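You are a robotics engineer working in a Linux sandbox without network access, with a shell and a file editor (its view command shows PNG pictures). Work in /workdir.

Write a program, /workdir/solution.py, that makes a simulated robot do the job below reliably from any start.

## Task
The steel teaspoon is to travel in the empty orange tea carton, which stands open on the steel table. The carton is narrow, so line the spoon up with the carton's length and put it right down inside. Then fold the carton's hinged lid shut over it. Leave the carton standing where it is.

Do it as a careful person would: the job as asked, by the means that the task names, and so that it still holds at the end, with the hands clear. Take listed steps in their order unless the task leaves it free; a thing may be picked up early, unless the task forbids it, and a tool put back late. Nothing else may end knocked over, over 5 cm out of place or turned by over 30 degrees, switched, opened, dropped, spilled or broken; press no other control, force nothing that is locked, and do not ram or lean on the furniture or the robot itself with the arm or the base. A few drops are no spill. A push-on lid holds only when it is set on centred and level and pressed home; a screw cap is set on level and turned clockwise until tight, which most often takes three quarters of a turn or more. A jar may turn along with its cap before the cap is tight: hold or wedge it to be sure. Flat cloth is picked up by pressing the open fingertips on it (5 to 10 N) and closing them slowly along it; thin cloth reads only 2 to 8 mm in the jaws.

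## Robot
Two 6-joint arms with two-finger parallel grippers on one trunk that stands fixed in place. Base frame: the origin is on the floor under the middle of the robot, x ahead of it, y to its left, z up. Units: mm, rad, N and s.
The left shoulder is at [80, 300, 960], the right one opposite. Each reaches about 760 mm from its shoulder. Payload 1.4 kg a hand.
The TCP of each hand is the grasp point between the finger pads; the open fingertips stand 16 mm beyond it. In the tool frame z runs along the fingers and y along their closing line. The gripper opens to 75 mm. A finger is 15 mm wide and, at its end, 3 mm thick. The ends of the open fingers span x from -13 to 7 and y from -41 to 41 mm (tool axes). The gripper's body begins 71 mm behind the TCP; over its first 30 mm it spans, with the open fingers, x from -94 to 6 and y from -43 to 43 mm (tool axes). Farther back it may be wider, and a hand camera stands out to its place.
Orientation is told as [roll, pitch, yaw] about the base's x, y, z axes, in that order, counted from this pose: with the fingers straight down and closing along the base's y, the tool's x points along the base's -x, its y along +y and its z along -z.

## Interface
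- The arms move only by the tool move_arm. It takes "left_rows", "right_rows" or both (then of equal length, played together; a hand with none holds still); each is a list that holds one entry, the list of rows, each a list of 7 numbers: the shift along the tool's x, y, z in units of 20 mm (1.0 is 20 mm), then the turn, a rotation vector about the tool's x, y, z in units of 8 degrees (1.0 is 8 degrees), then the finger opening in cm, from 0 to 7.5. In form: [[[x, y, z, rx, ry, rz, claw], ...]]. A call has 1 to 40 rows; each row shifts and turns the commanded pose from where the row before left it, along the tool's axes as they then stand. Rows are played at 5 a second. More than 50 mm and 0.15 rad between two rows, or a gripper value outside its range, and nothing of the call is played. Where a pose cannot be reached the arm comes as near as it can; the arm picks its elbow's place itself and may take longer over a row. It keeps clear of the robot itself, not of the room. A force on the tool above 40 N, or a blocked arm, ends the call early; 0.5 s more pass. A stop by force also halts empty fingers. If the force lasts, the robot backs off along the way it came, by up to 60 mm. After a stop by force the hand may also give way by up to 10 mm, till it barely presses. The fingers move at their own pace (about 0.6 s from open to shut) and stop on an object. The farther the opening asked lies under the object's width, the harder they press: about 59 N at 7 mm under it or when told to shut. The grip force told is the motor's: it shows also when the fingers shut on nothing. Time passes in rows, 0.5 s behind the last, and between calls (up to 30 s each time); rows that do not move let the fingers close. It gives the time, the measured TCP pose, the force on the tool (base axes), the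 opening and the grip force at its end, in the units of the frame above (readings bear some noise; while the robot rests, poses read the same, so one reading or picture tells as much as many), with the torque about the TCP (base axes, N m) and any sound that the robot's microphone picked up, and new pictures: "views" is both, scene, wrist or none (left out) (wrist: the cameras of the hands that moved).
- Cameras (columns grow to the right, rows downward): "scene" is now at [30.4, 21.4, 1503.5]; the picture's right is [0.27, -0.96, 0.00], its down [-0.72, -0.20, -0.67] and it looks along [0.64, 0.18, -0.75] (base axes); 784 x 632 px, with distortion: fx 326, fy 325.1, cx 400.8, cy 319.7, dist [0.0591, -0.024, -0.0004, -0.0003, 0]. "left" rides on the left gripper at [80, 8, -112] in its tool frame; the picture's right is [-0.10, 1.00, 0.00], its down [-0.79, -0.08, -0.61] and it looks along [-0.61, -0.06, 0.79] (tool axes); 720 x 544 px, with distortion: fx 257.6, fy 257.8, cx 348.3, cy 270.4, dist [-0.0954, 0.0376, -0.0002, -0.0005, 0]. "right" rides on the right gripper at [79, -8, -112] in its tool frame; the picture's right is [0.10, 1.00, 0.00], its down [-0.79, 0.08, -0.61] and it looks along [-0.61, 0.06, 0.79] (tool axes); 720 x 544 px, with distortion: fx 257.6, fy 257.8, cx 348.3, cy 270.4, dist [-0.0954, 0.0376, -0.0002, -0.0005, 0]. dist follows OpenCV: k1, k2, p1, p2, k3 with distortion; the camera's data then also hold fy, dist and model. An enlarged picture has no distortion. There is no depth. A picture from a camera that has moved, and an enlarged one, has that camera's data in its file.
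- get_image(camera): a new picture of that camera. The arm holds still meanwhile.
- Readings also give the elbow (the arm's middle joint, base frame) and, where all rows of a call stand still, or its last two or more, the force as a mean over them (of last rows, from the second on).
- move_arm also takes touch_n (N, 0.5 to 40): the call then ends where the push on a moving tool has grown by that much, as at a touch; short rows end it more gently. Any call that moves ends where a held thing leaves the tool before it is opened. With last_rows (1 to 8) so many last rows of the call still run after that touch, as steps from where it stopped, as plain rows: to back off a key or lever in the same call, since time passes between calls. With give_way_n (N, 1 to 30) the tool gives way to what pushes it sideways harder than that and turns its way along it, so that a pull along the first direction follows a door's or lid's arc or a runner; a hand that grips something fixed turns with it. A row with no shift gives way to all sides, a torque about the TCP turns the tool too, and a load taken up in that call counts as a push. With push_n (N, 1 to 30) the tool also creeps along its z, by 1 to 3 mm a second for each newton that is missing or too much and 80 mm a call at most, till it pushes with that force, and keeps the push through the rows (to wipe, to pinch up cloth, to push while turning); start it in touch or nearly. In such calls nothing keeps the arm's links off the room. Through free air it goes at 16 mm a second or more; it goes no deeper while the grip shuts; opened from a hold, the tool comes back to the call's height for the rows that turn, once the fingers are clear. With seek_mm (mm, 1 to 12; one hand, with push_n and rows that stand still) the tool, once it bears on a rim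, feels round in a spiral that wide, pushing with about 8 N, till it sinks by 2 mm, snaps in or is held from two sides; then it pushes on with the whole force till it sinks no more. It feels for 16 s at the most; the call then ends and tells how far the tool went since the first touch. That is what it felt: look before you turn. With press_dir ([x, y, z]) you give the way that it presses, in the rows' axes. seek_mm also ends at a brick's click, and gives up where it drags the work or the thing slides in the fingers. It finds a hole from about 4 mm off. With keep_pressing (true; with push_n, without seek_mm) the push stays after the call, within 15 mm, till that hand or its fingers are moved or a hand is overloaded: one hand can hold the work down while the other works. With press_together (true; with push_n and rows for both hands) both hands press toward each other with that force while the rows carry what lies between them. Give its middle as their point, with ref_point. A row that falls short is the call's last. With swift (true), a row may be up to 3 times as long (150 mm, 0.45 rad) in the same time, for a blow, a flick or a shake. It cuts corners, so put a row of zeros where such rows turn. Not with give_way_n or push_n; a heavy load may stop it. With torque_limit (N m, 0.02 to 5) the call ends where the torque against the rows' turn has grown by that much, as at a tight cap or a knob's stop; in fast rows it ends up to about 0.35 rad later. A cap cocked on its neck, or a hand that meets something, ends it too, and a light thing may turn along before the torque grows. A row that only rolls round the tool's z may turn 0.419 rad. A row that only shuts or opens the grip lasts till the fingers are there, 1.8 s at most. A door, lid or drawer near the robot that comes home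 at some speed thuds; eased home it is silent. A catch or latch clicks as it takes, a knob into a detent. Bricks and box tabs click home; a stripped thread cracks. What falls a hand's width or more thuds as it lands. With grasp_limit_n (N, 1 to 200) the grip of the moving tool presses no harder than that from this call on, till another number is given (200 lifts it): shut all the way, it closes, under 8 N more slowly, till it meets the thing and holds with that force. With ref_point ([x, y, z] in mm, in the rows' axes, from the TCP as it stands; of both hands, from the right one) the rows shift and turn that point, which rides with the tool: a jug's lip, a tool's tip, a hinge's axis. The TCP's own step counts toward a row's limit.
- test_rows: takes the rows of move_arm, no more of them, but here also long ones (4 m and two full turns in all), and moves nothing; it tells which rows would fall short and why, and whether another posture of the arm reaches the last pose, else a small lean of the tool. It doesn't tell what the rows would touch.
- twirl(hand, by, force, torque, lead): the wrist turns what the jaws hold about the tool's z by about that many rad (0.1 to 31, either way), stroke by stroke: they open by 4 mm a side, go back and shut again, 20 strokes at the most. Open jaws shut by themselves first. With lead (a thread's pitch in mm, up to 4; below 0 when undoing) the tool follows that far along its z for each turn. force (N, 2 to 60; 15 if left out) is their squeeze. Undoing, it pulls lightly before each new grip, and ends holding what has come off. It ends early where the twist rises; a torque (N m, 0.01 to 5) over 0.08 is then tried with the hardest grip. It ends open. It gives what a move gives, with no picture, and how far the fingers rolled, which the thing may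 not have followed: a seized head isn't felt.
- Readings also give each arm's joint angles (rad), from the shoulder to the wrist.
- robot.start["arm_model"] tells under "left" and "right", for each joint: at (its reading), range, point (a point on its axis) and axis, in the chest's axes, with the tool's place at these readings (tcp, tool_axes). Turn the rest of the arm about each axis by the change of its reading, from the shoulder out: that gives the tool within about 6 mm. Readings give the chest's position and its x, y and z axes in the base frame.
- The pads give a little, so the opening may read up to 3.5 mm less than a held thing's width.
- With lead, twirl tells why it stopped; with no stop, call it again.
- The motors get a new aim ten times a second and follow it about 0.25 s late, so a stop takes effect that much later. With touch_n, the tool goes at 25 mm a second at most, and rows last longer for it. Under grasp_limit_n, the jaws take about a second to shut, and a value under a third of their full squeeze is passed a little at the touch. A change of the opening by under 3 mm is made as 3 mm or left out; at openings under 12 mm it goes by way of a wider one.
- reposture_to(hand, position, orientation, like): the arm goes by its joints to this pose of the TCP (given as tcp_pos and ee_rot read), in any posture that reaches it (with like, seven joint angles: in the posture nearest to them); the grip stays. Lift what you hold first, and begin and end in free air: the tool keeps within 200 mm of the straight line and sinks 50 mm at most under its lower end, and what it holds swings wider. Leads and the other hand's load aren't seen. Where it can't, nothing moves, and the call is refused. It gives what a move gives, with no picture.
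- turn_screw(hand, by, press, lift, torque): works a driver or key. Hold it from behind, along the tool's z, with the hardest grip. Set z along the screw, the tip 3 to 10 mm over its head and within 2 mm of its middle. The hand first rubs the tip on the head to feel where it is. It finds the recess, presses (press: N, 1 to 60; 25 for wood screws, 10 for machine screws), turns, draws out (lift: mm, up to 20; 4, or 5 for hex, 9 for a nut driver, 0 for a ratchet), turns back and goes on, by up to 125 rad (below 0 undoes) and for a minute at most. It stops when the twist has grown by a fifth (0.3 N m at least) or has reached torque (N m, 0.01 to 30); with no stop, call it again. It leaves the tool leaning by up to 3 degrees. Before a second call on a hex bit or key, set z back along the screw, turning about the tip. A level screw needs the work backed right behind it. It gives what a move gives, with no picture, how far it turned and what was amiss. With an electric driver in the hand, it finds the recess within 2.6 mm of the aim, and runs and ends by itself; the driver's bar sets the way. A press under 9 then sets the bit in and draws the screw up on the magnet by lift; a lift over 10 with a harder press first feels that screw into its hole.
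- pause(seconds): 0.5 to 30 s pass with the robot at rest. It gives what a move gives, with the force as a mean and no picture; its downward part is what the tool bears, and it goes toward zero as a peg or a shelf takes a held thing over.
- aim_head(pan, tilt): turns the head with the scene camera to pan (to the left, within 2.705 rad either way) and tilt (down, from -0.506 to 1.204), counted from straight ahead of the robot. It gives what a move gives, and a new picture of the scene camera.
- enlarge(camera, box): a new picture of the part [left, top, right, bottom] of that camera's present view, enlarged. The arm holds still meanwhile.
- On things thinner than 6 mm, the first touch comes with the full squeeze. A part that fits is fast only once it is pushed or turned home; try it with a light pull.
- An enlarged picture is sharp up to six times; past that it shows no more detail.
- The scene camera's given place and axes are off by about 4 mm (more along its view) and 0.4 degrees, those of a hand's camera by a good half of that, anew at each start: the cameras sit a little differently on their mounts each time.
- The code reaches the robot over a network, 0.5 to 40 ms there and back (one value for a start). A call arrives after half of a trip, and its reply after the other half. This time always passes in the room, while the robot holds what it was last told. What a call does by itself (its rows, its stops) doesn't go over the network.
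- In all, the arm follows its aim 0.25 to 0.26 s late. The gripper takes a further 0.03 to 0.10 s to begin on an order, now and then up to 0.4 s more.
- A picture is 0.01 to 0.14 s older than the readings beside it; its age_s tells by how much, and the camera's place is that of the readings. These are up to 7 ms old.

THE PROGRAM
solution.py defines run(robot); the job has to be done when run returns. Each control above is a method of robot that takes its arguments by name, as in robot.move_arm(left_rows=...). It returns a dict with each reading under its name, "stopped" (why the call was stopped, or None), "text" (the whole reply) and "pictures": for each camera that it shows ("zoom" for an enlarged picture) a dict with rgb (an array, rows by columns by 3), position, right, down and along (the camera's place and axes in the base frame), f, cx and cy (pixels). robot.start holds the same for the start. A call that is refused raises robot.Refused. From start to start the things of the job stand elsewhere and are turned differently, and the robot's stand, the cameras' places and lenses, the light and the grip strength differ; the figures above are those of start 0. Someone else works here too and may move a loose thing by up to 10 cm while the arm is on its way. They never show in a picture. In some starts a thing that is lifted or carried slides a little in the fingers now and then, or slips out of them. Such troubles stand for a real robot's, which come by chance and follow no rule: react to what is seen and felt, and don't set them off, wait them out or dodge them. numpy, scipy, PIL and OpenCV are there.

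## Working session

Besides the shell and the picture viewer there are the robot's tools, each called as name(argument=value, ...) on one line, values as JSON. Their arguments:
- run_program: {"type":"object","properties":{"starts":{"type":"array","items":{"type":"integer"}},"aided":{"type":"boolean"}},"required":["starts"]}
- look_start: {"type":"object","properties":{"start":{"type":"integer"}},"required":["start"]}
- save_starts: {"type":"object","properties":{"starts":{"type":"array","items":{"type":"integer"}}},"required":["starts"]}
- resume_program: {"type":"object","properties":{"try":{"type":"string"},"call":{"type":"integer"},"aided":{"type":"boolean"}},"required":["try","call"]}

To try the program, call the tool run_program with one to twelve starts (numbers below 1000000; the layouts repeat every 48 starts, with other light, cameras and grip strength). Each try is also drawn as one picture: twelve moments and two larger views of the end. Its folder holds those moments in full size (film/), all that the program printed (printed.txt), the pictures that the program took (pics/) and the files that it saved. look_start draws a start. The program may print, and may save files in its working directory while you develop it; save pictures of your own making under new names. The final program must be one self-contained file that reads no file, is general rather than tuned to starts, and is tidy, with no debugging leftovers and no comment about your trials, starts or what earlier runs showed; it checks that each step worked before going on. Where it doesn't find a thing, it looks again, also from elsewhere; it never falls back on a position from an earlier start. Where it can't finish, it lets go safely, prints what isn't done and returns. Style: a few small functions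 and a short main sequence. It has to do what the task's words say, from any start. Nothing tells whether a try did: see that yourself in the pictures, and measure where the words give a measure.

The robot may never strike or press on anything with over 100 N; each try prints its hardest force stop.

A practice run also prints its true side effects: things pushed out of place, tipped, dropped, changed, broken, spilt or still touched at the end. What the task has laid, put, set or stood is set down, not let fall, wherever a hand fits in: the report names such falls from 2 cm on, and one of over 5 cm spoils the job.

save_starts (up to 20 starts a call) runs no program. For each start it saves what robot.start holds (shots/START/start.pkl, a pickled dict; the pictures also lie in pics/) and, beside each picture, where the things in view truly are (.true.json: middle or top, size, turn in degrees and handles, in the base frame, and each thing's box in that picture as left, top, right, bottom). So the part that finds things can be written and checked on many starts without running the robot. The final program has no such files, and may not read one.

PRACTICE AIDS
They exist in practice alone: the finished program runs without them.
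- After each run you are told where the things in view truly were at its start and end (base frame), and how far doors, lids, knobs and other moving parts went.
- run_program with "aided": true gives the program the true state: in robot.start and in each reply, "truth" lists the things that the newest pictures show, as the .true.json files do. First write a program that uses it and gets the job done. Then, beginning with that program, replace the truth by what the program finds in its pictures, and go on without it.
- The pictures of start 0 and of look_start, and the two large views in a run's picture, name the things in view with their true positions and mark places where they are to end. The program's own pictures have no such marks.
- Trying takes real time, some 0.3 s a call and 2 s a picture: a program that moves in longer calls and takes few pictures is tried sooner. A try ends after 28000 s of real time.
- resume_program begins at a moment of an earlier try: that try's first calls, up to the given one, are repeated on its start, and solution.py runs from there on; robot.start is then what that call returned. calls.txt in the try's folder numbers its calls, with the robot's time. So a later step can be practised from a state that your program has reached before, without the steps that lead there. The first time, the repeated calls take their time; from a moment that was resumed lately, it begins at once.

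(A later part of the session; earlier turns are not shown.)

```bash
cd /workdir && wc -l src/*.py && cat build.py && cat src/a_geo.py
```

```text
  204 src/a_geo.py
  251 src/b_vis.py
  105 src/c_arm.py
  207 src/d_plan.py
  183 src/e_task.py
   70 src/z_dev.py
 1020 total
import sys,glob
parts=[open(f).read() for f in sorted(glob.glob('src/[a-y]_*.py'))]
s=''.join(parts)
if sys.argv[1:]==['final']: s=''.join(l for l in s.splitlines(True) if not l.rstrip().endswith('# dev'))
else: s+=open('src/z_dev.py').read()+''.join(open(f).read() for f in sys.argv[1:])
open('solution.py','w').write(s);compile(s,'solution.py','exec');print(len(s.splitlines()),'lines')
"""Put the teaspoon down inside the open tea carton and fold the carton's lid shut.

Lengths are in mm and angles in degrees. A pose is a 4 x 4 matrix, or a stack of them.
The carton's frame lies in the middle of its bottom, x along its length, the hinge at +y.
The spoon's frame lies under its middle, x toward the bowl.
"""
from itertools import product
from types import SimpleNamespace

import cv2
import numpy as np
from numpy.linalg import inv, norm
from scipy.optimize import least_squares
from scipy.spatial.transform import Rotation

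TABLE = 904.0                       # height of the table top
RIM, FLOOR = 100.0, 4.0             # the carton's rim and inner floor, above the table
LID_OPEN = 105.0
PARKED = np.array([0, -14, 74, 80, 0, 0.0])
WIDE, NARROW, LOOSE, SHUT = 40.0, 22.0, 16.0, 0.0       # finger openings
RANDOM = np.random.default_rng(0)


class Setback(Exception):
    """A step did not work out."""


# ---------------------------------------------------------------- poses and searching

def cos(angle):
    return np.cos(np.radians(angle))


def sin(angle):
    return np.sin(np.radians(angle))


def atan(y, x):
    return np.degrees(np.arctan2(y, x))


def over(value):
    return np.maximum(value, 0)


def pose(axes=np.eye(3), place=(0, 0, 0)):
    T = np.zeros(np.broadcast_shapes(np.shape(axes)[:-2], np.shape(place)[:-1]) + (4, 4))
    T[..., :3, :3], T[..., :3, 3], T[..., 3, 3] = axes, place, 1
    return T


def shift(x=0, y=0, z=0):
    return pose(place=np.stack(np.broadcast_arrays(x, y, z), -1))


def turn(axis, angle):
    i, j = {'x': (1, 2), 'y': (2, 0), 'z': (0, 1)}[axis]
    T, c, s = shift(np.zeros(np.shape(angle))), cos(angle), sin(angle)
    T[..., i, i], T[..., i, j], T[..., j, i], T[..., j, j] = c, -s, s, c
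    return T


def twist(v):
    """The pose of a shift and a rotation vector."""
    return pose(Rotation.from_rotvec(v[..., 3:6], degrees=True).as_matrix(), v[..., :3])


def step(A, B):
    """The shift and the rotation vector from pose A to pose B, in A's axes."""
    T = inv(A) @ B
    return np.concatenate([T[..., :3, 3], Rotation.from_matrix(T[..., :3, :3]).as_rotvec(degrees=True)], -1)


def on_table(x, y, yaw):
    return shift(x, y, TABLE) @ turn('z', yaw)


def levelled(T):
    return on_table(T[0, 3], T[1, 3], atan(T[1, 0], T[0, 0]))


def apply(T, points):
    return points @ np.swapaxes(T[..., :3, :3], -1, -2) + T[..., None, :3, 3]


def apart(A, B):
    """How far the ends of a thing move from pose A to pose B."""
    ends = np.array([[70.0, 0, 0], [-70, 0, 0]])
    return norm(apply(A, ends) - apply(B, ends), axis=-1).max(-1)


def trace(corners, spacing):
    """Points along a line through these corners, and the line's direction at each."""
    points, ways = [], []
    for a, b in zip(np.array(corners[:-1], float), np.array(corners[1:], float)):
        n = max(1, round(norm(b - a) / spacing))
        points += [a + (b - a) * (k + 0.5) / n for k in range(n)]
        ways += [(b - a) / norm(b - a)] * n
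    return np.array(points), np.array(ways)


def evolve(cost, low, high, first=800, rounds=25, size=120):
    """Differential evolution: the best parameters within the bounds, and their cost."""
    X = RANDOM.uniform(low, high, (first, len(low)))
    C = cost(X)
    for _ in range(rounds):
        best = np.argsort(C)[:30]
        X, C = X[best], C[best]
        a, b, c = RANDOM.integers(0, [[12], [30], [30]], (3, size))
        new = np.clip(X[a] + RANDOM.uniform(0.2, 1, (size, 1)) * (X[b] - X[c]), low, high)
        X, C = np.vstack([X, new]), np.r_[C, cost(new)]
    return X[C.argmin()], C.min()


# ---------------------------------------------------------------- shapes

SPOON_X = np.array([-70, -68.5, -65, -50, -30, -10, 10, 20, 24, 28, 34, 43, 52, 60, 66, 69, 70])
SPOON_Y = np.array([0, 3.2, 4.6, 4.5, 4.1, 3.1, 2.1, 2.4, 4, 9, 12.8, 14.6, 13.7, 10.7, 6.3, 3, 0])


def spoon_height(x):
    return np.interp(x, [-70, -50, -30, -10, 10, 20, 28, 45, 70], [2, 1.3, 3.3, 7.2, 12, 12, 9.5, 8, 9.5])


SPOON_SIDE = np.stack([SPOON_X, SPOON_Y, spoon_height(SPOON_X)], 1)
SPOON_OUTLINE = trace(np.vstack([SPOON_SIDE, SPOON_SIDE[-2::-1] * [1, -1, 1]]), 2.5)
SPOON_POINTS = np.vstack([trace(SPOON_SIDE[[0, 4, 6, 9]] * [1, 0, 1], 7)[0], SPOON_SIDE[[0, -1]],
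                          SPOON_SIDE[9:15], SPOON_SIDE[9:15] * [1, -1, 1], [[45, 0, 0], [58, 0, 3]]])


def carton_faces(lid):
    """Four walls, the lid and its tab: a corner and two sides, whose cross product points outward."""
    corner, (x, y, z) = np.array([-75, -29, 0.0]), np.diag([150, 58, RIM])
    hinge, up = corner + y + z + [0, 0, 0.5], np.array([0, -cos(lid), sin(lid)])
    return np.array([[corner, x, z], [corner + y, z, x], [corner, z, y], [corner + x, y, z],
                     [hinge, 58 * up, x], [hinge + 58 * up + [46, 0, 0], 11 * up, [70, 0, 0]]])


def carton_points(lid):
    """Points along the carton's rim, its upright edges and the outline of its lid."""
    *_, (hinge, up, x), (root, tab, wide) = carton_faces(lid)
    ends = [(-75, 29), (-75, -29), (75, -29), (75, 29)]
    return np.vstack([trace([(*end, RIM) for end in ends + ends[:1]], 6)[0],
                      trace([hinge, hinge + up, root + tab, root + tab + wide, hinge + up + x, hinge + x], 8)[0],
                      [(*end, z) for end in ends for z in range(20, 101, 16)], [hinge + up, hinge + up + x]])


def carton_distance(points, lid):
    """From points in the carton's frame to its walls and lid."""
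    x, y, z = np.moveaxis(points, -1, 0)
    dx, dy = abs(x) - 74, abs(y) - 28
    ring = np.hypot(over(dx), over(dy)) + over(-np.maximum(dx, dy))
    along, off = (29 - y) * cos(lid) + (z - RIM) * sin(lid), (y - 29) * sin(lid) + (z - RIM) * cos(lid)
    return np.minimum(np.hypot(ring, over(z - RIM)), np.sqrt(over(dx)**2 + over(abs(along - 30) - 30)**2 + off**2)) - 1


def hand_distance(points, opening):
    """From points in the tool's frame to the fingers, the gripper's body and the wrist."""
    x, y, z, most = points[..., 0], abs(points[..., 1]), points[..., 2], np.maximum
    back = most(np.minimum(0.95 * z - 19, 2.2 * z + 25), -94)
    outer = opening / 2 + np.minimum(most(5.4 - 0.18 * z, 2 - 0.42 * z), 24)
    finger = most(most(abs(z + 28) - 44, most(x - 6, 0.7 * (back - x))), most(opening / 2 - y, 0.93 * (y - outer)))
    body = most(most(abs(x + 44) - 50, y - 43), abs(z + 78) - 15)
    wrist = most(np.hypot(x + 44, y) - np.where(z > -145, 31, 45), abs(z + 190) - 100)
    return np.minimum(np.minimum(finger, body), wrist)


def hand_balls(opening):
    """Balls (x, y, z, radius) at the corners of the hand, the four at the fingertips first."""
    w = opening / 2
    half = [(6, w + 2.5, 16, 0), (-4, w + 2.5, 16, 0), (6, w + 4.5, 4, 0), (-16, w + 4.5, 4, 0),
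            (6, w + 7.5, -13, 0), (-31, w + 7.5, -13, 0), (6, w + 24, -51, 0), (-94, w + 24, -51, 0),
            (6, 43, -71, 0), (-94, 43, -71, 0), (-94, 43, -90, 0), (85, 8, -121, 21), (50, 8, -121, 12),
            (15, 8, -121, 12), (-44, 0, -166, 48), (-44, 0, -210, 45)]
    return np.array([(x, side * y, z, r) for x, y, z, r in half for side in (1, -1)])


# ---------------------------------------------------------------- kinematics

UPPER_ARM, FOREARM, FOREARM_SET = 264.0, np.hypot(245, 60), atan(60, 245)


def links(shoulder, q):
    """Poses of the elbow, the wrist and the tool for joint angles q."""
    yaw, lift, bend, pitch, side, roll = np.moveaxis(q, -1, 0)
    elbow = shift(*shoulder) @ turn('z', yaw) @ shift(20) @ turn('y', lift) @ shift(z=UPPER_ARM)
    wrist = elbow @ turn('y', bend) @ shift(-60, 0, 245)
    tool = wrist @ turn('y', pitch) @ shift(z=74.1) @ turn('x', side) @ turn('z', roll) @ shift(44, 0, 166.2)
    return elbow, wrist, tool


def joint_angles(shoulder, T):
    """Joint angles for a tool pose; out of reach, the elbow's angle runs past its limit."""
    centre = (T @ [-44, 0, -166.2, 1])[..., :3] - shoulder
    yaw = atan(centre[..., 1], centre[..., 0])
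    z = (turn('z', -yaw) @ T)[..., :3, 2]
    down, side = 180 - atan(z[..., 0], -z[..., 2]), atan(-z[..., 1], np.hypot(z[..., 0], z[..., 2]))
    x = (turn('x', -side) @ turn('y', -down) @ turn('z', -yaw) @ T)[..., :3, 0]
    out, up = norm(centre[..., :2], axis=-1) - 20 - 74.1 * sin(down), centre[..., 2] - 74.1 * cos(down)
    c = (out**2 + up**2 - UPPER_ARM**2 - FOREARM**2) / (2 * UPPER_ARM * FOREARM)
    bend = np.degrees(np.arccos(np.clip(c, -1, 1)))
    lift = atan(out, up) - atan(FOREARM * sin(bend), UPPER_ARM + FOREARM * cos(bend))
    bend = bend + FOREARM_SET
    return np.stack([yaw, lift, bend - 100 * over(c - 1), down - lift - bend, side, atan(x[..., 1], x[..., 0])], -1)
```

```bash
cd /workdir && cat src/b_vis.py
```

```text
# ---------------------------------------------------------------- pictures

GRID = np.stack(np.meshgrid(np.arange(200, 900, 2.0), np.arange(-560, 560, 2.0), TABLE + 5, indexing='ij'), -1)[:, :, 0]


def camera(pic):
    return pose(np.stack([pic['right'], pic['down'], pic['along']], 1), pic['position'])


def project(pic, points):
    local = apply(inv(camera(pic)), points)
    x, y = np.moveaxis(np.clip(local[..., :2] / np.maximum(local[..., 2:], 1e-3), -2.5, 2.5), -1, 0)
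    k1, k2, p1, p2, k3 = pic.get('dist', np.zeros(5))
    r = x * x + y * y
    gain = 1 + r * (k1 + r * (k2 + r * k3))
    x, y = x * gain + 2 * p1 * x * y + p2 * (r + 2 * x * x), y * gain + p1 * (r + 2 * y * y) + 2 * p2 * x * y
    return np.stack([pic['f'] * x + pic['cx'], pic.get('fy', pic['f']) * y + pic['cy']], -1)


def sample(image, pixels):
    flat = pixels.reshape(-1, pixels.shape[-2], 2).astype(np.float32)
    return cv2.remap(image, flat, None, cv2.INTER_LINEAR).reshape(pixels.shape[:-1] + image.shape[2:])


def blur(image, sigma):
    return cv2.GaussianBlur(image.astype(np.float32), (0, 0), sigma)


def tones(pic):
    """Log brightness, with the colours stressed."""
    light = np.log(blur(pic['rgb'], 0.8) + 25)
    return 2 * light - light.mean(2, keepdims=True)


def orange(pic):
    r, g, b = np.moveaxis(blur(pic['rgb'], 1), -1, 0)
    total = r + g + b + 30
    return np.clip((r - g) / total * 10 - 0.8, 0, 1) * np.clip((g - b) / total * 25, 0, 1)


def edge_field(pic, sigma):
    """Strength and doubled direction of the edges."""
    gx, gy = (cv2.Sobel(tones(pic), -1, *order, scale=1 / 8) for order in ((1, 0), (0, 1)))
    xx, xy, yy = (gx * gx).mean(2), (gx * gy).mean(2), (gy * gy).mean(2)
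    return blur(np.stack([xx - yy, 2 * xy], -1) / (xx + yy + 0.012**2)[..., None], sigma)


def behind_carton(eye, points, lid):
    """Which points the carton hides from the eye, all in the carton's frame."""
    hidden, ray = np.zeros(points.shape[:-1], bool), points - eye
    for corner, a, b in carton_faces(lid):
        t = ((corner - eye) @ np.cross(a, b)) / (ray @ np.cross(a, b) + 1e-9)
        hit = eye + t[..., None] * ray - corner
        inside = (abs(hit @ a / (a @ a) - 0.5) < 0.5) & (abs(hit @ b / (b @ b) - 0.5) < 0.5)
        hidden |= inside & (t > 0) & ((1 - t) * norm(ray, axis=-1) > 1.5)
    return hidden


def in_sight(pic, points, carton=None):
    """Which points lie in the picture, hidden neither by the camera's own hand nor by the carton."""
    pixels, eye = project(pic, points), pic['position']
    seen = ((pixels > 4) & (pixels < np.array(pic['rgb'].shape[1::-1]) - 4)).all(-1)
    if 'tool' in pic:
        local, start = apply(inv(pic['tool']), points), apply(inv(pic['tool']), eye[None])
        length = norm(local - start, axis=-1, keepdims=True)
        for way in range(50, 170, 5):
            seen &= hand_distance(start + (local - start) * np.minimum(way, length - 8) / length, pic['opening']) > 2
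    if carton is not None:
        seen &= ~behind_carton(apply(inv(carton), eye[None])[0], apply(inv(carton), points), LID_OPEN)
    return seen


def normals(pic, T, points, ways):
    pixels = project(pic, apply(T, points))
    along = project(pic, apply(T, points + ways)) - pixels
    return pixels, along[..., ::-1] * [-1, 1] / (norm(along, axis=-1, keepdims=True) + 1e-9)


def edge_match(pic, field, T, points, ways):
    """How well the picture's edges run along a model's, at each of its points."""
    pixels, across = normals(pic, T, points, ways)
    f, u, v = sample(field, pixels), across[..., 0], across[..., 1]
    return f[..., 0] * (u * u - v * v) + f[..., 1] * 2 * u * v


def snap(pic, place, x, span, points, ways, reach):
    """Pull the pose place(x) onto the edges within reach pixels; also tells which points have met one."""
    pixels, across = normals(pic, place(x), points, ways)
    image, offsets = tones(pic), np.arange(-reach - 1, reach + 1.1, 0.5)
    line = pixels[:, None] + across[:, None] * offsets[:, None]
    profile = sum(sample(image, line + k * across[:, None, ::-1] * [1, -1]) for k in (-2, 0, 2)) / 3
    slope = norm(profile[:, 2:] - profile[:, :-2], axis=-1) / 3**0.5
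    left, mid, right, offsets = slope[:, :-2], slope[:, 1:-1], slope[:, 2:], offsets[2:-2]
    peaks = (mid >= left) & (mid >= right)
    best = np.arange(len(points)), (peaks * mid / (mid + 0.02) * np.exp(-0.5 * (offsets / reach)**2)).argmax(1)
    fine = 0.25 * np.clip((left - right) / (left - 2 * mid + right - 1e-9), -1, 1)
    found = pixels + across * (offsets + fine)[best][:, None]
    weight = (peaks * np.clip(mid / 0.012 - 0.3, 0, 1))[best]

    def miss(x):
        return ((project(pic, apply(place(x), points)) - found) * across).sum(1)

    x = least_squares(lambda x: np.r_[miss(x) * weight, x / span], x, loss='cauchy',
                      f_scale=max(0.7, reach / 4), x_scale=span, max_nfev=8).x
    return x, weight * (abs(miss(x)) < 1.3)


# ---------------------------------------------------------------- seeing the carton

def carton_look(pic, T, lid):
    """The carton's visible edges, and spots on its faces with +1 for orange outside and -1 for inside."""
    eye, edges, spots, signs = apply(inv(T), pic['position'][None])[0], {}, [], []
    patch = np.stack(np.meshgrid(*[np.linspace(0.06, 0.94, 7)] * 2), -1).reshape(-1, 2)
    for k, (corner, a, b) in enumerate(carton_faces(lid)):
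        outside = (eye - corner) @ np.cross(a, b) > 0
        for start, way in ((corner, a), (corner, b), (corner + a, b), (corner + b, a)):
            if outside or min(start[2], start[2] + way[2]) >= RIM:
                edges[tuple(np.round(start / 2 + way / 4))] = trace([start, start + way], 4)
        if k < 5:
            spots.append(corner + patch @ [a, b])
            signs.append(np.full(len(patch), 1 if outside else -1))
    (points, ways), spots = map(np.vstack, zip(*edges.values())), np.vstack(spots)
    a, b = (in_sight(pic, apply(T, p)) & ~behind_carton(eye, p, lid) for p in (points, spots))
    return points[a], ways[a], spots[b], np.concatenate(signs)[b]


def carton_mismatch(pic):
    """A function that rates carton poses against the picture, lower being better."""
    field, colour = edge_field(pic, 2.5), blur(orange(pic), 2)

    def mismatch(T, points, ways, spots, signs):
        if min(len(points), len(spots)) < 40:
            return np.zeros(T.shape[:-2])
        paint = (sample(colour, project(pic, apply(T, spots))) - 0.5) * signs
        return -edge_match(pic, field, T, points[::2], ways[::2]).mean(-1) - 0.5 * paint.mean(-1)
    return mismatch


def fit_carton(pic, place, span, lid=LID_OPEN):
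    """The carton's pose place(x) with x within the span, and the share of its edges that were found."""
    mismatch, look = carton_mismatch(pic), carton_look(pic, place(0 * span), lid)
    x, _ = evolve(lambda X: mismatch(place(X), *look), -span, span, 1500, 16)
    for reach in (6, 4, 3, 2):
        points, ways, _, _ = carton_look(pic, place(x), lid)
        if len(points) < 40:
            return place(x), 0.0
        x, met = snap(pic, place, x, span, points, ways, reach)
    return place(x), met.mean()


def guess_carton(pic):
    """The carton's rough pose anywhere on the table, found round the largest orange patch."""
    patch = blur(sample(orange(pic), project(pic, GRID + [0, 0, 45])), 20)
    x, y, _ = GRID[np.unravel_index(patch.argmax(), patch.shape)]
    mismatch, tries = carton_mismatch(pic), []
    for yaw in range(0, 360, 20):
        look = carton_look(pic, on_table(x, y, yaw), LID_OPEN)
        tries.append(evolve(lambda X: mismatch(on_table(*X.T), *look),
                            [x - 90, y - 90, yaw - 12], [x + 90, y + 90, yaw + 12], 800, 8))
    return on_table(*min(tries, key=lambda found: found[1])[0])


def lid_angle(pic, carton):
    mismatch, angles = carton_mismatch(pic), np.arange(0, LID_OPEN + 1, 1.5)
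    return angles[np.argmin([mismatch(carton, *carton_look(pic, carton, lid)) for lid in angles])]


# ---------------------------------------------------------------- seeing the spoon and the fingers

def roughness(pic, carton):
    """Top view of the table: 0 where it is bare, 1 at edges and things, and 0.5 where it is not seen."""
    light = np.log(pic['rgb'].mean(2) + 25)
    detail = sample(blur(abs(blur(light, 0.7) - blur(light, 1.6)), 0.7), project(pic, GRID))
    seen = in_sight(pic, GRID, carton)
    grain = np.percentile(detail[seen], 25) if seen.any() else 0
    return np.where(seen, 1 - np.exp(-(over(detail - grain) / (2.5 * grain + 0.003))**2), 0.5).astype(np.float32)


def bare_table(rough, spoon):
    """Top view of the distance to the nearest edge or other thing, on the piece of table that the spoon lies on."""
    local = apply(inv(spoon), GRID)
    own = np.hypot(over(abs(local[..., 0]) - 65), local[..., 1]) < 30
    _, marks, sizes, _ = cv2.connectedComponentsWithStats(((rough > 0.35) & ~own).astype(np.uint8))
    clear = (marks == 0) | (sizes[marks, cv2.CC_STAT_AREA] < 25)
    bare = 2 * cv2.distanceTransform(clear.astype(np.uint8), cv2.DIST_L2, 5)
    _, pieces = cv2.connectedComponents((bare > 18).astype(np.uint8))
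    return bare * (pieces == np.bincount(pieces[own & (bare > 18)], minlength=1).argmax())


def guess_spoons(rough, count):
    """Poses of the most spoon-like marks in the top view."""
    cells, yaws = np.stack(np.meshgrid(*[np.arange(-100, 101, 2.0)] * 2, indexing='ij'), -1), range(0, 360, 6)
    scores = []
    for yaw in yaws:
        x, y = np.moveaxis(cells @ turn('z', yaw)[:2, :2], -1, 0)
        off = np.maximum(abs(y) - np.interp(x, SPOON_X, SPOON_Y), abs(x) - 70)
        on, round_it = off < 1, abs(off - 19) < 7
        scores.append(cv2.filter2D(rough, -1, on / on.sum() - round_it / round_it.sum()))
    best, yaw = np.max(scores, 0), np.array(yaws)[np.argmax(scores, 0)]
    for _ in range(count):
        cell = np.unravel_index(best.argmax(), best.shape)
        yield on_table(*GRID[cell][:2], yaw[cell])
        best[norm(GRID - GRID[cell], axis=-1) < 70] = -1


def fit_spoon(pic, place, span, carton=None):
    """The spoon's pose place(x) with x within the span, and the share of its outline that was found."""
    field, x = edge_field(pic, 2), 0 * span

    def outline(x):
        seen = in_sight(pic, apply(place(x), SPOON_OUTLINE[0]), carton)
        return SPOON_OUTLINE[0][seen], SPOON_OUTLINE[1][seen]

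    def mismatch(X):
        match = edge_match(pic, field, place(X), points, ways)
        return -np.average(match, axis=-1, weights=1 + 4 * abs(ways[:, 1]))

    for reach in (4, 3, 2):
        points, ways = outline(x)
        if len(points) < 30:
            return place(x), 0.0
        if reach == 4:
            x, _ = evolve(mismatch, -span, span, 4000, 16)
            points, ways = outline(x)
        x, met = snap(pic, place, x, span, points, ways, reach)
    return place(x), np.average(met, weights=1 + 4 * abs(ways[:, 1]))


def fit_fingers(pic, tool, opening):
    """By what shift the fingers appear off the tool's pose in their own camera's picture."""
    edge = np.array([(6.8, 20.9, -45.9), (6.8, 15.4, -32.9), (6.8, 7.3, -13.9), (6.8, 2.3, 13.3), (6.8, -0.3, 13.3),
                     (-3.2, -0.5, 13.3), (-30.2, 0.9, -13.9), (-49.2, 2.8, -32.9)]) + [0, opening / 2, 0]
    points, ways = map(np.vstack, zip(trace(edge, 2), trace(edge * [1, -1, 1], 2)))
    field, span = edge_field(pic, 1), np.full(3, 8.0)

    def place(x):
        return tool @ shift(*x.T)

    x, _ = evolve(lambda X: -edge_match(pic, field, place(X), points, ways).mean(-1), -span, span, rounds=10)
    x, met = snap(pic, place, x, span, points, ways, 2)
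    return shift(*x * (met.mean() > 0.6))


def box_round(pic, points, margin):
    """The part of the picture that holds these points with some millimetres to spare."""
    around = np.vstack([np.eye(3), -np.eye(3)])[:, None] * margin
    pixels, size = project(pic, (points + around).reshape(-1, 3)), np.array(pic['rgb'].shape[1::-1])
    low = np.clip(pixels.min(0), 0, size - 40)
    return [int(v) for v in (*low, *np.clip(pixels.max(0), low + 40, size))]
```

```bash
cd /workdir && cat src/c_arm.py src/d_plan.py
```

```text
# ---------------------------------------------------------------- the robot

class Head:
    """The scene camera."""

    def __init__(self, robot):
        self.robot = robot

    def look(self):
        return self.robot.get_image(camera='scene')['pictures']['scene']

    def enlarge(self, box):
        return self.robot.enlarge(camera='scene', box=box)['pictures']['zoom']


class Arm:
    """One arm with its camera. It learns from sights of the carton where its hand truly is."""

    def __init__(self, robot, side):
        self.robot, self.side, self.sign = robot, side, 1 if side == 'left' else -1
        self.shoulder = np.array([60, 300 * self.sign, 960.0])
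        self.low = np.array([-22.5 * self.sign - 38, -25, 28, -83, -68, -112])
        self.high = np.array([-22.5 * self.sign + 38, 85, 160, 83, 68, 112])
        self.error, self.sights = np.zeros(8), []       # offsets of the six joints and of the shoulder
        self.lag, self.held = np.zeros(6), None         # what the soft joints trail by; the spoon in the tool's frame
        self.read(robot.start)
        self.aim, self.opening = self.reading, self.width
        pic = robot.start['pictures'][side]
        self.unskew = inv(fit_fingers(pic, self.reading, self.width))
        self.mount = self.unskew @ inv(self.reading) @ camera(pic)

    def read(self, reply):
        axes = Rotation.from_euler('xyz', reply[self.side + '_ee_rot']).as_matrix() @ np.diag([-1, 1, -1])
        self.reading = pose(axes, reply[self.side + '_tcp_pos'])
        self.q, self.width = joint_angles(self.shoulder, self.reading), reply[self.side + '_grip_width']

    def links(self, q, error=None):
        error = self.error if error is None else error
        return links(self.shoulder + [*error[6:], 0], q + error[:6])

    def tool(self, q=None):
        return self.links(self.q if q is None else q)[2]

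    def joints(self, T):
        return joint_angles(self.shoulder + [*self.error[6:], 0], T) - self.error[:6]

    def strain(self, q):
        """By how many degrees these joint angles pass the limits."""
        return (over(self.low - q) + over(q - self.high)).sum(-1)

    def learn(self, true_tool):
        """Take in one more sight of the tool's true pose; newer sights count more."""
        self.sights.append((self.q, true_tool))
        angles, tools = map(np.array, zip(*self.sights))
        doubt = np.outer(1 + 0.5 * np.arange(len(angles))[::-1]**0.5, [1.2, 1.2, 1.2, 0.4, 0.4, 0.4])
        self.error = least_squares(lambda e: np.r_[(step(self.links(angles, e)[2], tools) / doubt).ravel(),
                                                   e[:6] / 2.5, e[6:] / 6], self.error, loss='soft_l1', f_scale=2).x

    def corrected(self, pic):
        eye = self.tool() @ self.unskew @ inv(self.reading) @ camera(pic)
        return dict(pic, right=eye[:3, 0], down=eye[:3, 1], along=eye[:3, 2], position=eye[:3, 3],
                    tool=self.tool(), opening=self.width)

    def look(self):
        self.read(self.robot.pause(seconds=0.5))
        return self.corrected(self.robot.get_image(camera=self.side)['pictures'][self.side])

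    def enlarge(self, box):
        return self.corrected(self.robot.enlarge(camera=self.side, box=box)['pictures']['zoom'])

    def send(self, rows):
        reply = self.robot.move_arm(**{self.side + '_rows': [[[*map(float, row), self.opening / 10] for row in rows]]})
        self.read(reply)
        note_move(self, rows, reply)  # dev
        if reply['stopped'] or apart(self.aim, self.reading) > 40:
            self.aim, self.lag = self.reading, np.zeros(6)
            raise Setback(f"the {self.side} arm was stopped ({reply['stopped'] or 'short of its aim'})")

    def move(self, path, pace=30.0):
        """Go through these joint angles, by up to pace millimetres a row."""
        corners = [joint_angles(self.shoulder, self.aim)] + [q + self.lag for q in path]
        poses = [self.aim]
        for a, b in zip(corners, corners[1:]):
            fine = links(self.shoulder, np.linspace(a, b, 21))[2]
            rows = step(fine[:-1], fine[1:])
            size = max(norm(rows[:, :3], axis=1).max(), 4.5 * norm(rows[:, 3:], axis=1).max()) * 20
            poses += list(links(self.shoulder, np.linspace(a, b, int(size / pace) + 2)[1:])[2])
        for k in range(0, len(poses) - 1, 39):
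            part = np.array(poses[k:k + 40])
            self.aim = part[-1]
            self.send([*step(part[:-1], part[1:]) / [20, 20, 20, 8, 8, 8], np.zeros(6)])

    def settle(self, q, pace=8.0, tries=4):
        """Go to these joint angles and make up for what the soft joints fall short."""
        for _ in range(tries):
            self.move([q], pace)
            if apart(self.tool(q), self.tool()) < 1.5:
                return
            self.lag = np.clip(self.lag + 0.7 * (q - self.q), -3, 3)

    def grip(self, opening):
        self.opening = opening
        self.send(np.zeros((3, 6)))


# ---------------------------------------------------------------- planning

def off_line(points, a, b):
    """Level distance of points from the stretch between a and b."""
    way, d = (b - a)[:2], (points - a)[..., :2]
    return norm(d - np.clip(d @ way / (way @ way + 1), 0, 1)[..., None] * way, axis=-1)


def clearance(arm, q, room, opening, held=None, lid=None, touching=False):
    """How far the arm, and the spoon if held, keep from everything; touching fingers may be on the table."""
    elbow, wrist, tool = arm.links(q)
    lid, balls = room.lid if lid is None else lid, hand_balls(opening)
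    x, y, z = np.moveaxis(apply(tool, balls[:, :3]), -1, 0)
    home = room.carton[:3, 3]
    work = off_line(np.stack([x, y, z], -1), home, home if room.spoon is None else room.spoon[:3, 3])
    other_arm = np.maximum(np.maximum(arm.sign * y + 240, 1150 - z), x - 430)
    unknown_things = np.maximum(z - TABLE - 160, 300 - work)
    zone = np.minimum(np.minimum(other_arm, unknown_things), x - 110) - balls[:, 3]

    forearm = elbow[..., None, :3, 3] + np.linspace(0, 1, 6)[:, None] * (wrist - elbow)[..., None, :3, 3]
    spoon = np.zeros((0, 3)) if held is None else apply(held, SPOON_POINTS)
    points = np.concatenate([np.stack([x, y, z], -1), forearm, apply(tool, spoon)], -2)
    radii = np.r_[balls[:, 3], np.full(6, 45), np.zeros(spoon.shape[-2])]
    local = apply(inv(room.carton), points).astype(np.float32)
    table = (local[..., 2] - radii)[..., 12 * touching:]
    hand = hand_distance(apply(inv(tool) @ room.carton, carton_points(lid)).astype(np.float32), opening)
    return np.concatenate([zone, table, carton_distance(local, lid) - radii, hand], -1).min(-1)


def plan_route(arm, room, goal, margin=30):
    """Joint angles from here to the goal, wide of everything; a held spoon stays above the table."""
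    start, along = arm.q, np.linspace(0, 3, 37)
    blend = over(1 - abs(along[:, None] - np.arange(4)))
    straight = np.linspace(start, goal, 4)
    least = min(8, *clearance(arm, straight[[0, 3]], room, arm.opening, arm.held) - 2)

    def corners(X):
        return straight + np.pad(X.reshape(-1, 2, 6), ((0, 0), (1, 1), (0, 0)))

    def cost(X):
        Q = blend @ corners(X)
        free = clearance(arm, Q, room, arm.opening, arm.held)
        steps = norm(np.diff(Q, axis=1) * [8, 8, 6, 4, 3, 2], axis=-1)
        risk = over(margin - free)**2 / 60
        if arm.held is not None:
            centres = (arm.tool(Q) @ arm.held)[..., :3, 3]
            risk += over(off_line(centres, centres[0, 0], centres[0, -1]) - 50) / 5
        strain = arm.strain(Q[:, [12, 24]]).sum(-1)
        return (steps * (1 + risk[:, 1:] + risk[:, :-1])).sum(-1) + 300 * strain + 1e5 * over(least - free).sum(-1)

    best, reach = np.zeros(12), np.tile([20, 35, 35, 45, 45, 60], 2)
    if cost(best[None])[0] > 1.3 * norm((goal - start) * [8, 8, 6, 4, 3, 2]) + 300:
        found, found_cost = evolve(cost, -reach, reach, 300, 25, 60)
        best = found if found_cost < cost(best[None])[0] else best
    if cost(best[None])[0] > 1e5:
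        raise Setback(f'the {arm.side} arm has no clear way')
    return corners(best)[0, 1:]


def plan_view(arm, room, target, roll, distance=240):
    """Joint angles from which the hand's camera looks down on the target, the wrist rolled about as asked."""
    def cost(Q):
        eye = arm.tool(Q) @ arm.mount
        x, y, z = apply(inv(eye), target[None])[:, 0].T
        way = eye[:, :3, 3] - target
        hidden = behind_carton(apply(inv(room.carton), target[None])[0], apply(inv(room.carton), eye[:, :3, 3]), room.lid)
        return (over(abs(atan(x, z)) - 10) + over(abs(atan(y, z) + 22) - 4) + abs(norm(way, axis=1) - distance) / 10
                + over(50 - atan(way[:, 2], norm(way[:, :2], axis=1))) / 3 + 30 * hidden + abs(Q[:, 5] - roll) / 10
                + abs(Q[:, 4]) / 20 + over(45 - clearance(arm, Q, room, WIDE, arm.held)))
    return evolve(cost, arm.low, arm.high, 2000)[0]


def pinch(along, pitch, lean=0, facing=0):
    """The tool's pose in the spoon's frame, the fingertips down on the table on both sides of the handle."""
    axes = turn('x', lean) @ turn('y', pitch) @ turn('z', facing) @ turn('x', 180)
    rise = axes[..., 2, :3]
    corner = np.clip(-8 * rise[..., 0], -1, 1)
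    depth = (spoon_height(along) - (5 - 3 * abs(corner)) * abs(rise[..., 0]) - 5 * abs(rise[..., 1])) / -rise[..., 2]
    return shift(along, 0, spoon_height(along)) @ axes @ shift(-1 - 3 * corner, 0, depth - 16)


def above(T):
    """The pose from which the hand comes down to T."""
    return shift(z=20) @ T @ shift(z=-45)


def pinch_cost(arm, room, T):
    """A price for each of these tool poses on the table: 0 if it is easy, infinite if it is out of reach."""
    low, high = arm.joints(T), arm.joints(above(T))
    cost, within = np.full(len(T), np.inf), arm.strain(low) + arm.strain(high) == 0
    cost[within] = (6 * over(8 - clearance(arm, low[within], room, NARROW, touching=True))
                    + over(20 - clearance(arm, high[within], room, WIDE)))
    return cost


def dipped(end, incline, yaw, roll, x, y, gap):
    """The spoon's pose in the carton's frame, its bowl down near one end and the gap over the floor."""
    T = turn('z', end) @ shift(x, y) @ turn('z', yaw) @ turn('y', incline) @ turn('x', roll) @ shift(-70, 0, -9.5)
    return shift(z=FLOOR + 2 + gap - apply(T, SPOON_POINTS)[..., 2].min(-1)) @ T


DIP_LOW, DIP_HIGH = [10, -12, -60, 60, -8, 0], [70, 12, 60, 67, 8, 80]


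def dip_cost(arm, room, held, end, X):
    """How far the spoon has yet to sink from this dip, with a price on tight spots and on a sideways hand."""
    spoon = dipped(end, *X.T)
    fingers = np.linspace([0, 0, 16], [0, 0, -120], 18)
    points = np.concatenate([apply(spoon, SPOON_POINTS), apply(spoon @ inv(held), fingers)], -2)
    outside = np.minimum((abs(points[..., :2]) - [68, 21]).max(-1), RIM + 5 - points[..., 2])
    tool = room.carton @ spoon @ inv(held)
    q, sink = arm.joints(tool), (spoon @ [0, 0, 7, 1])[:, 2] - FLOOR - 7
    return (sink + 0.5 * X[:, 5] + 6 * over(outside.max(-1)) + 20 * arm.strain(q)
            + 6 * over(7 - clearance(arm, q, room, LOOSE)) + 60 * over(abs(tool[:, 2, 1]) - 0.4))


def final_grips(arms, room):
    """Pinches near the handle's end, each with its arm and the cost of the best dip into the carton."""
    grips = []
    for arm, facing, pitch in product(arms, (0, 180), range(-32, 33, 8)):
        plans = [evolve(lambda X: dip_cost(arm, room, inv(pinch(X[:, 0], pitch, 0, facing)), end, X[:, 1:]),
                        [-58] + DIP_LOW, [-35] + DIP_HIGH, 500, 30, 60) for end in (0, 180)]
        x, least = min(plans, key=lambda plan: plan[1])
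        grips.append((arm, pinch(x[0], pitch, 0, facing), least + facing / 30))
    return grips


def plan_dip(arm, room):
    """Joint angles with the held spoon just over the carton's mouth, and with its bowl down on the floor."""
    plans = [(*evolve(lambda X: dip_cost(arm, room, arm.held, end, X), DIP_LOW, DIP_HIGH, 1500, 80), end)
             for end in (0, 180)]
    x, least, end = min(plans, key=lambda plan: plan[1])
    bottom = arm.joints(room.carton @ dipped(end, *x) @ inv(arm.held))

    def cost(X):
        free = clearance(arm, bottom + X[:, None] * np.linspace(0, 1, 13)[:, None], room, LOOSE, arm.held)
        lowest = apply(arm.tool(bottom + X) @ arm.held, SPOON_POINTS)[..., 2].min(-1)
        return (norm(X, axis=1) / 3 + 5 * over(TABLE + RIM + 18 - lowest) + 20 * arm.strain(bottom + X)
                + over(np.linspace(6, 20, 12) - free[:, 1:]).sum(-1) + 30 * over(3 - free[:, 1:]).sum(-1))

    way, way_cost = evolve(cost, [-15, -35, -40, -45, -35, -45], [15, 25, 40, 45, 35, 45], 600, 30, 80)
    note_dip(arm, room, x, least, end, way, way_cost, bottom)  # dev
    if least > 130 or way_cost > 250:
        raise Setback(f'the {arm.side} hand has no way into the carton')
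    return bottom + way, bottom


def bare_spots(room):
    """Random poses of the spoon on bare table."""
    spots = on_table(*RANDOM.uniform([300, -380, -180], [680, 380, 180], (12000, 3)).T)
    cells = (apply(spots, SPOON_POINTS)[..., 1::-1] - GRID[0, 0, 1::-1]) / 2
    return spots[sample(room.bare, cells).min(-1) > 25][:2000]


def plan_pick(arms, room):
    """The arm and the pinch to take the spoon with, and where to lay it for a better pinch, if that is needed."""
    spots = np.concatenate([room.spoon[None], bare_spots(room)])
    takes = np.array([dip + pinch_cost(arm, room, spots @ grip) for arm, grip, dip in room.grips])
    movers = list(product(arms, (0, 180), range(-48, 49, 8)))
    lays = np.array([pinch_cost(arm, room, spots @ pinch(-20, pitch, 0, facing)) for arm, facing, pitch in movers])
    left = takes.min(0)
    left = np.minimum(left, (lays + (lays + left).min(1, keepdims=True) + 25).min(0))
    lays += left + norm(spots[:, :3, 3] - room.spoon[:3, 3], axis=1) / 40 + 12
    lays[:, 0] = np.inf

    arm, grip, _ = room.grips[takes[:, 0].argmin()]
    options = [(takes[:, 0].min(), arm, grip, None)]
    along, lean = (v.ravel() for v in np.meshgrid([-30, -20, -10], np.arange(-50, 51, 2.5)))
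    for (arm, facing, pitch), lay in zip(movers, lays):
        grips = pinch(along, pitch, lean, facing)
        cost = pinch_cost(arm, room, room.spoon @ grips) + lean**2 / 40 + abs(along + 20) / 5 + abs(pitch) / 16
        put = spots[lay.argmin()] @ pinch(along[cost.argmin()], pitch, 0, facing)
        options.append((cost.min() + lay.min(), arm, grips[cost.argmin()], put))
    least, *plan = min(options, key=lambda option: option[0])
    note_pick(room, least, *plan, takes, len(spots))  # dev
    if least > 300:
        raise Setback('the spoon is out of reach')
    return plan


def lid_push(arm, room, X, share, gap):
    """The tool's pose with its fingertips the gap off the lid, when this share of the lid's swing is done."""
    lid = room.lid * (1 - share)
    down, side, roll = (X[..., 2:5] + share * X[..., 5:8]).T
    way = room.carton[:3, 3] - arm.shoulder
    axes = turn('z', atan(way[1], way[0])) @ turn('y', down) @ turn('x', side) @ turn('z', roll)
    face = room.carton @ shift(X[..., 0], 29, RIM + 1) @ turn('x', -lid) @ shift(y=-X[..., 1])
    normal = face[..., :3, 2]
    corner = abs((normal[..., None] * axes[..., :3, :2]).sum(-2)) @ [5, 2.5]
    return pose(axes[..., :3, :3], face[..., :3, 3] + normal * (corner + gap)[..., None]) @ shift(-1, 0, -16)


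def plan_fold(arm, room):
    """The cost and the parameters of the best way for this arm to push the lid round."""
    def cost(X):
        total = abs(X[:, 0]) / 10 + abs(X[:, 1] - 44) / 2 + norm(X[:, 5:], axis=1) / 10
        for share, gap in [(0, 18)] + [(share, 9) for share in np.linspace(0, 1, 7)]:
            q = arm.joints(lid_push(arm, room, X, share, gap))
            free = clearance(arm, q, room, SHUT, lid=room.lid * (1 - share))
            total += 20 * arm.strain(q) + 2 * over(gap - 1 - free) + 10 * over(gap - 7 - free)
        return total

    x, least = evolve(cost, [-55, 38, 90, -70, -112, -45, -60, -60], [55, 52, 185, 70, 112, 45, 60, 60], 1500, 30)
    note_fold(arm, x, least)  # dev
    return least, arm, x
```

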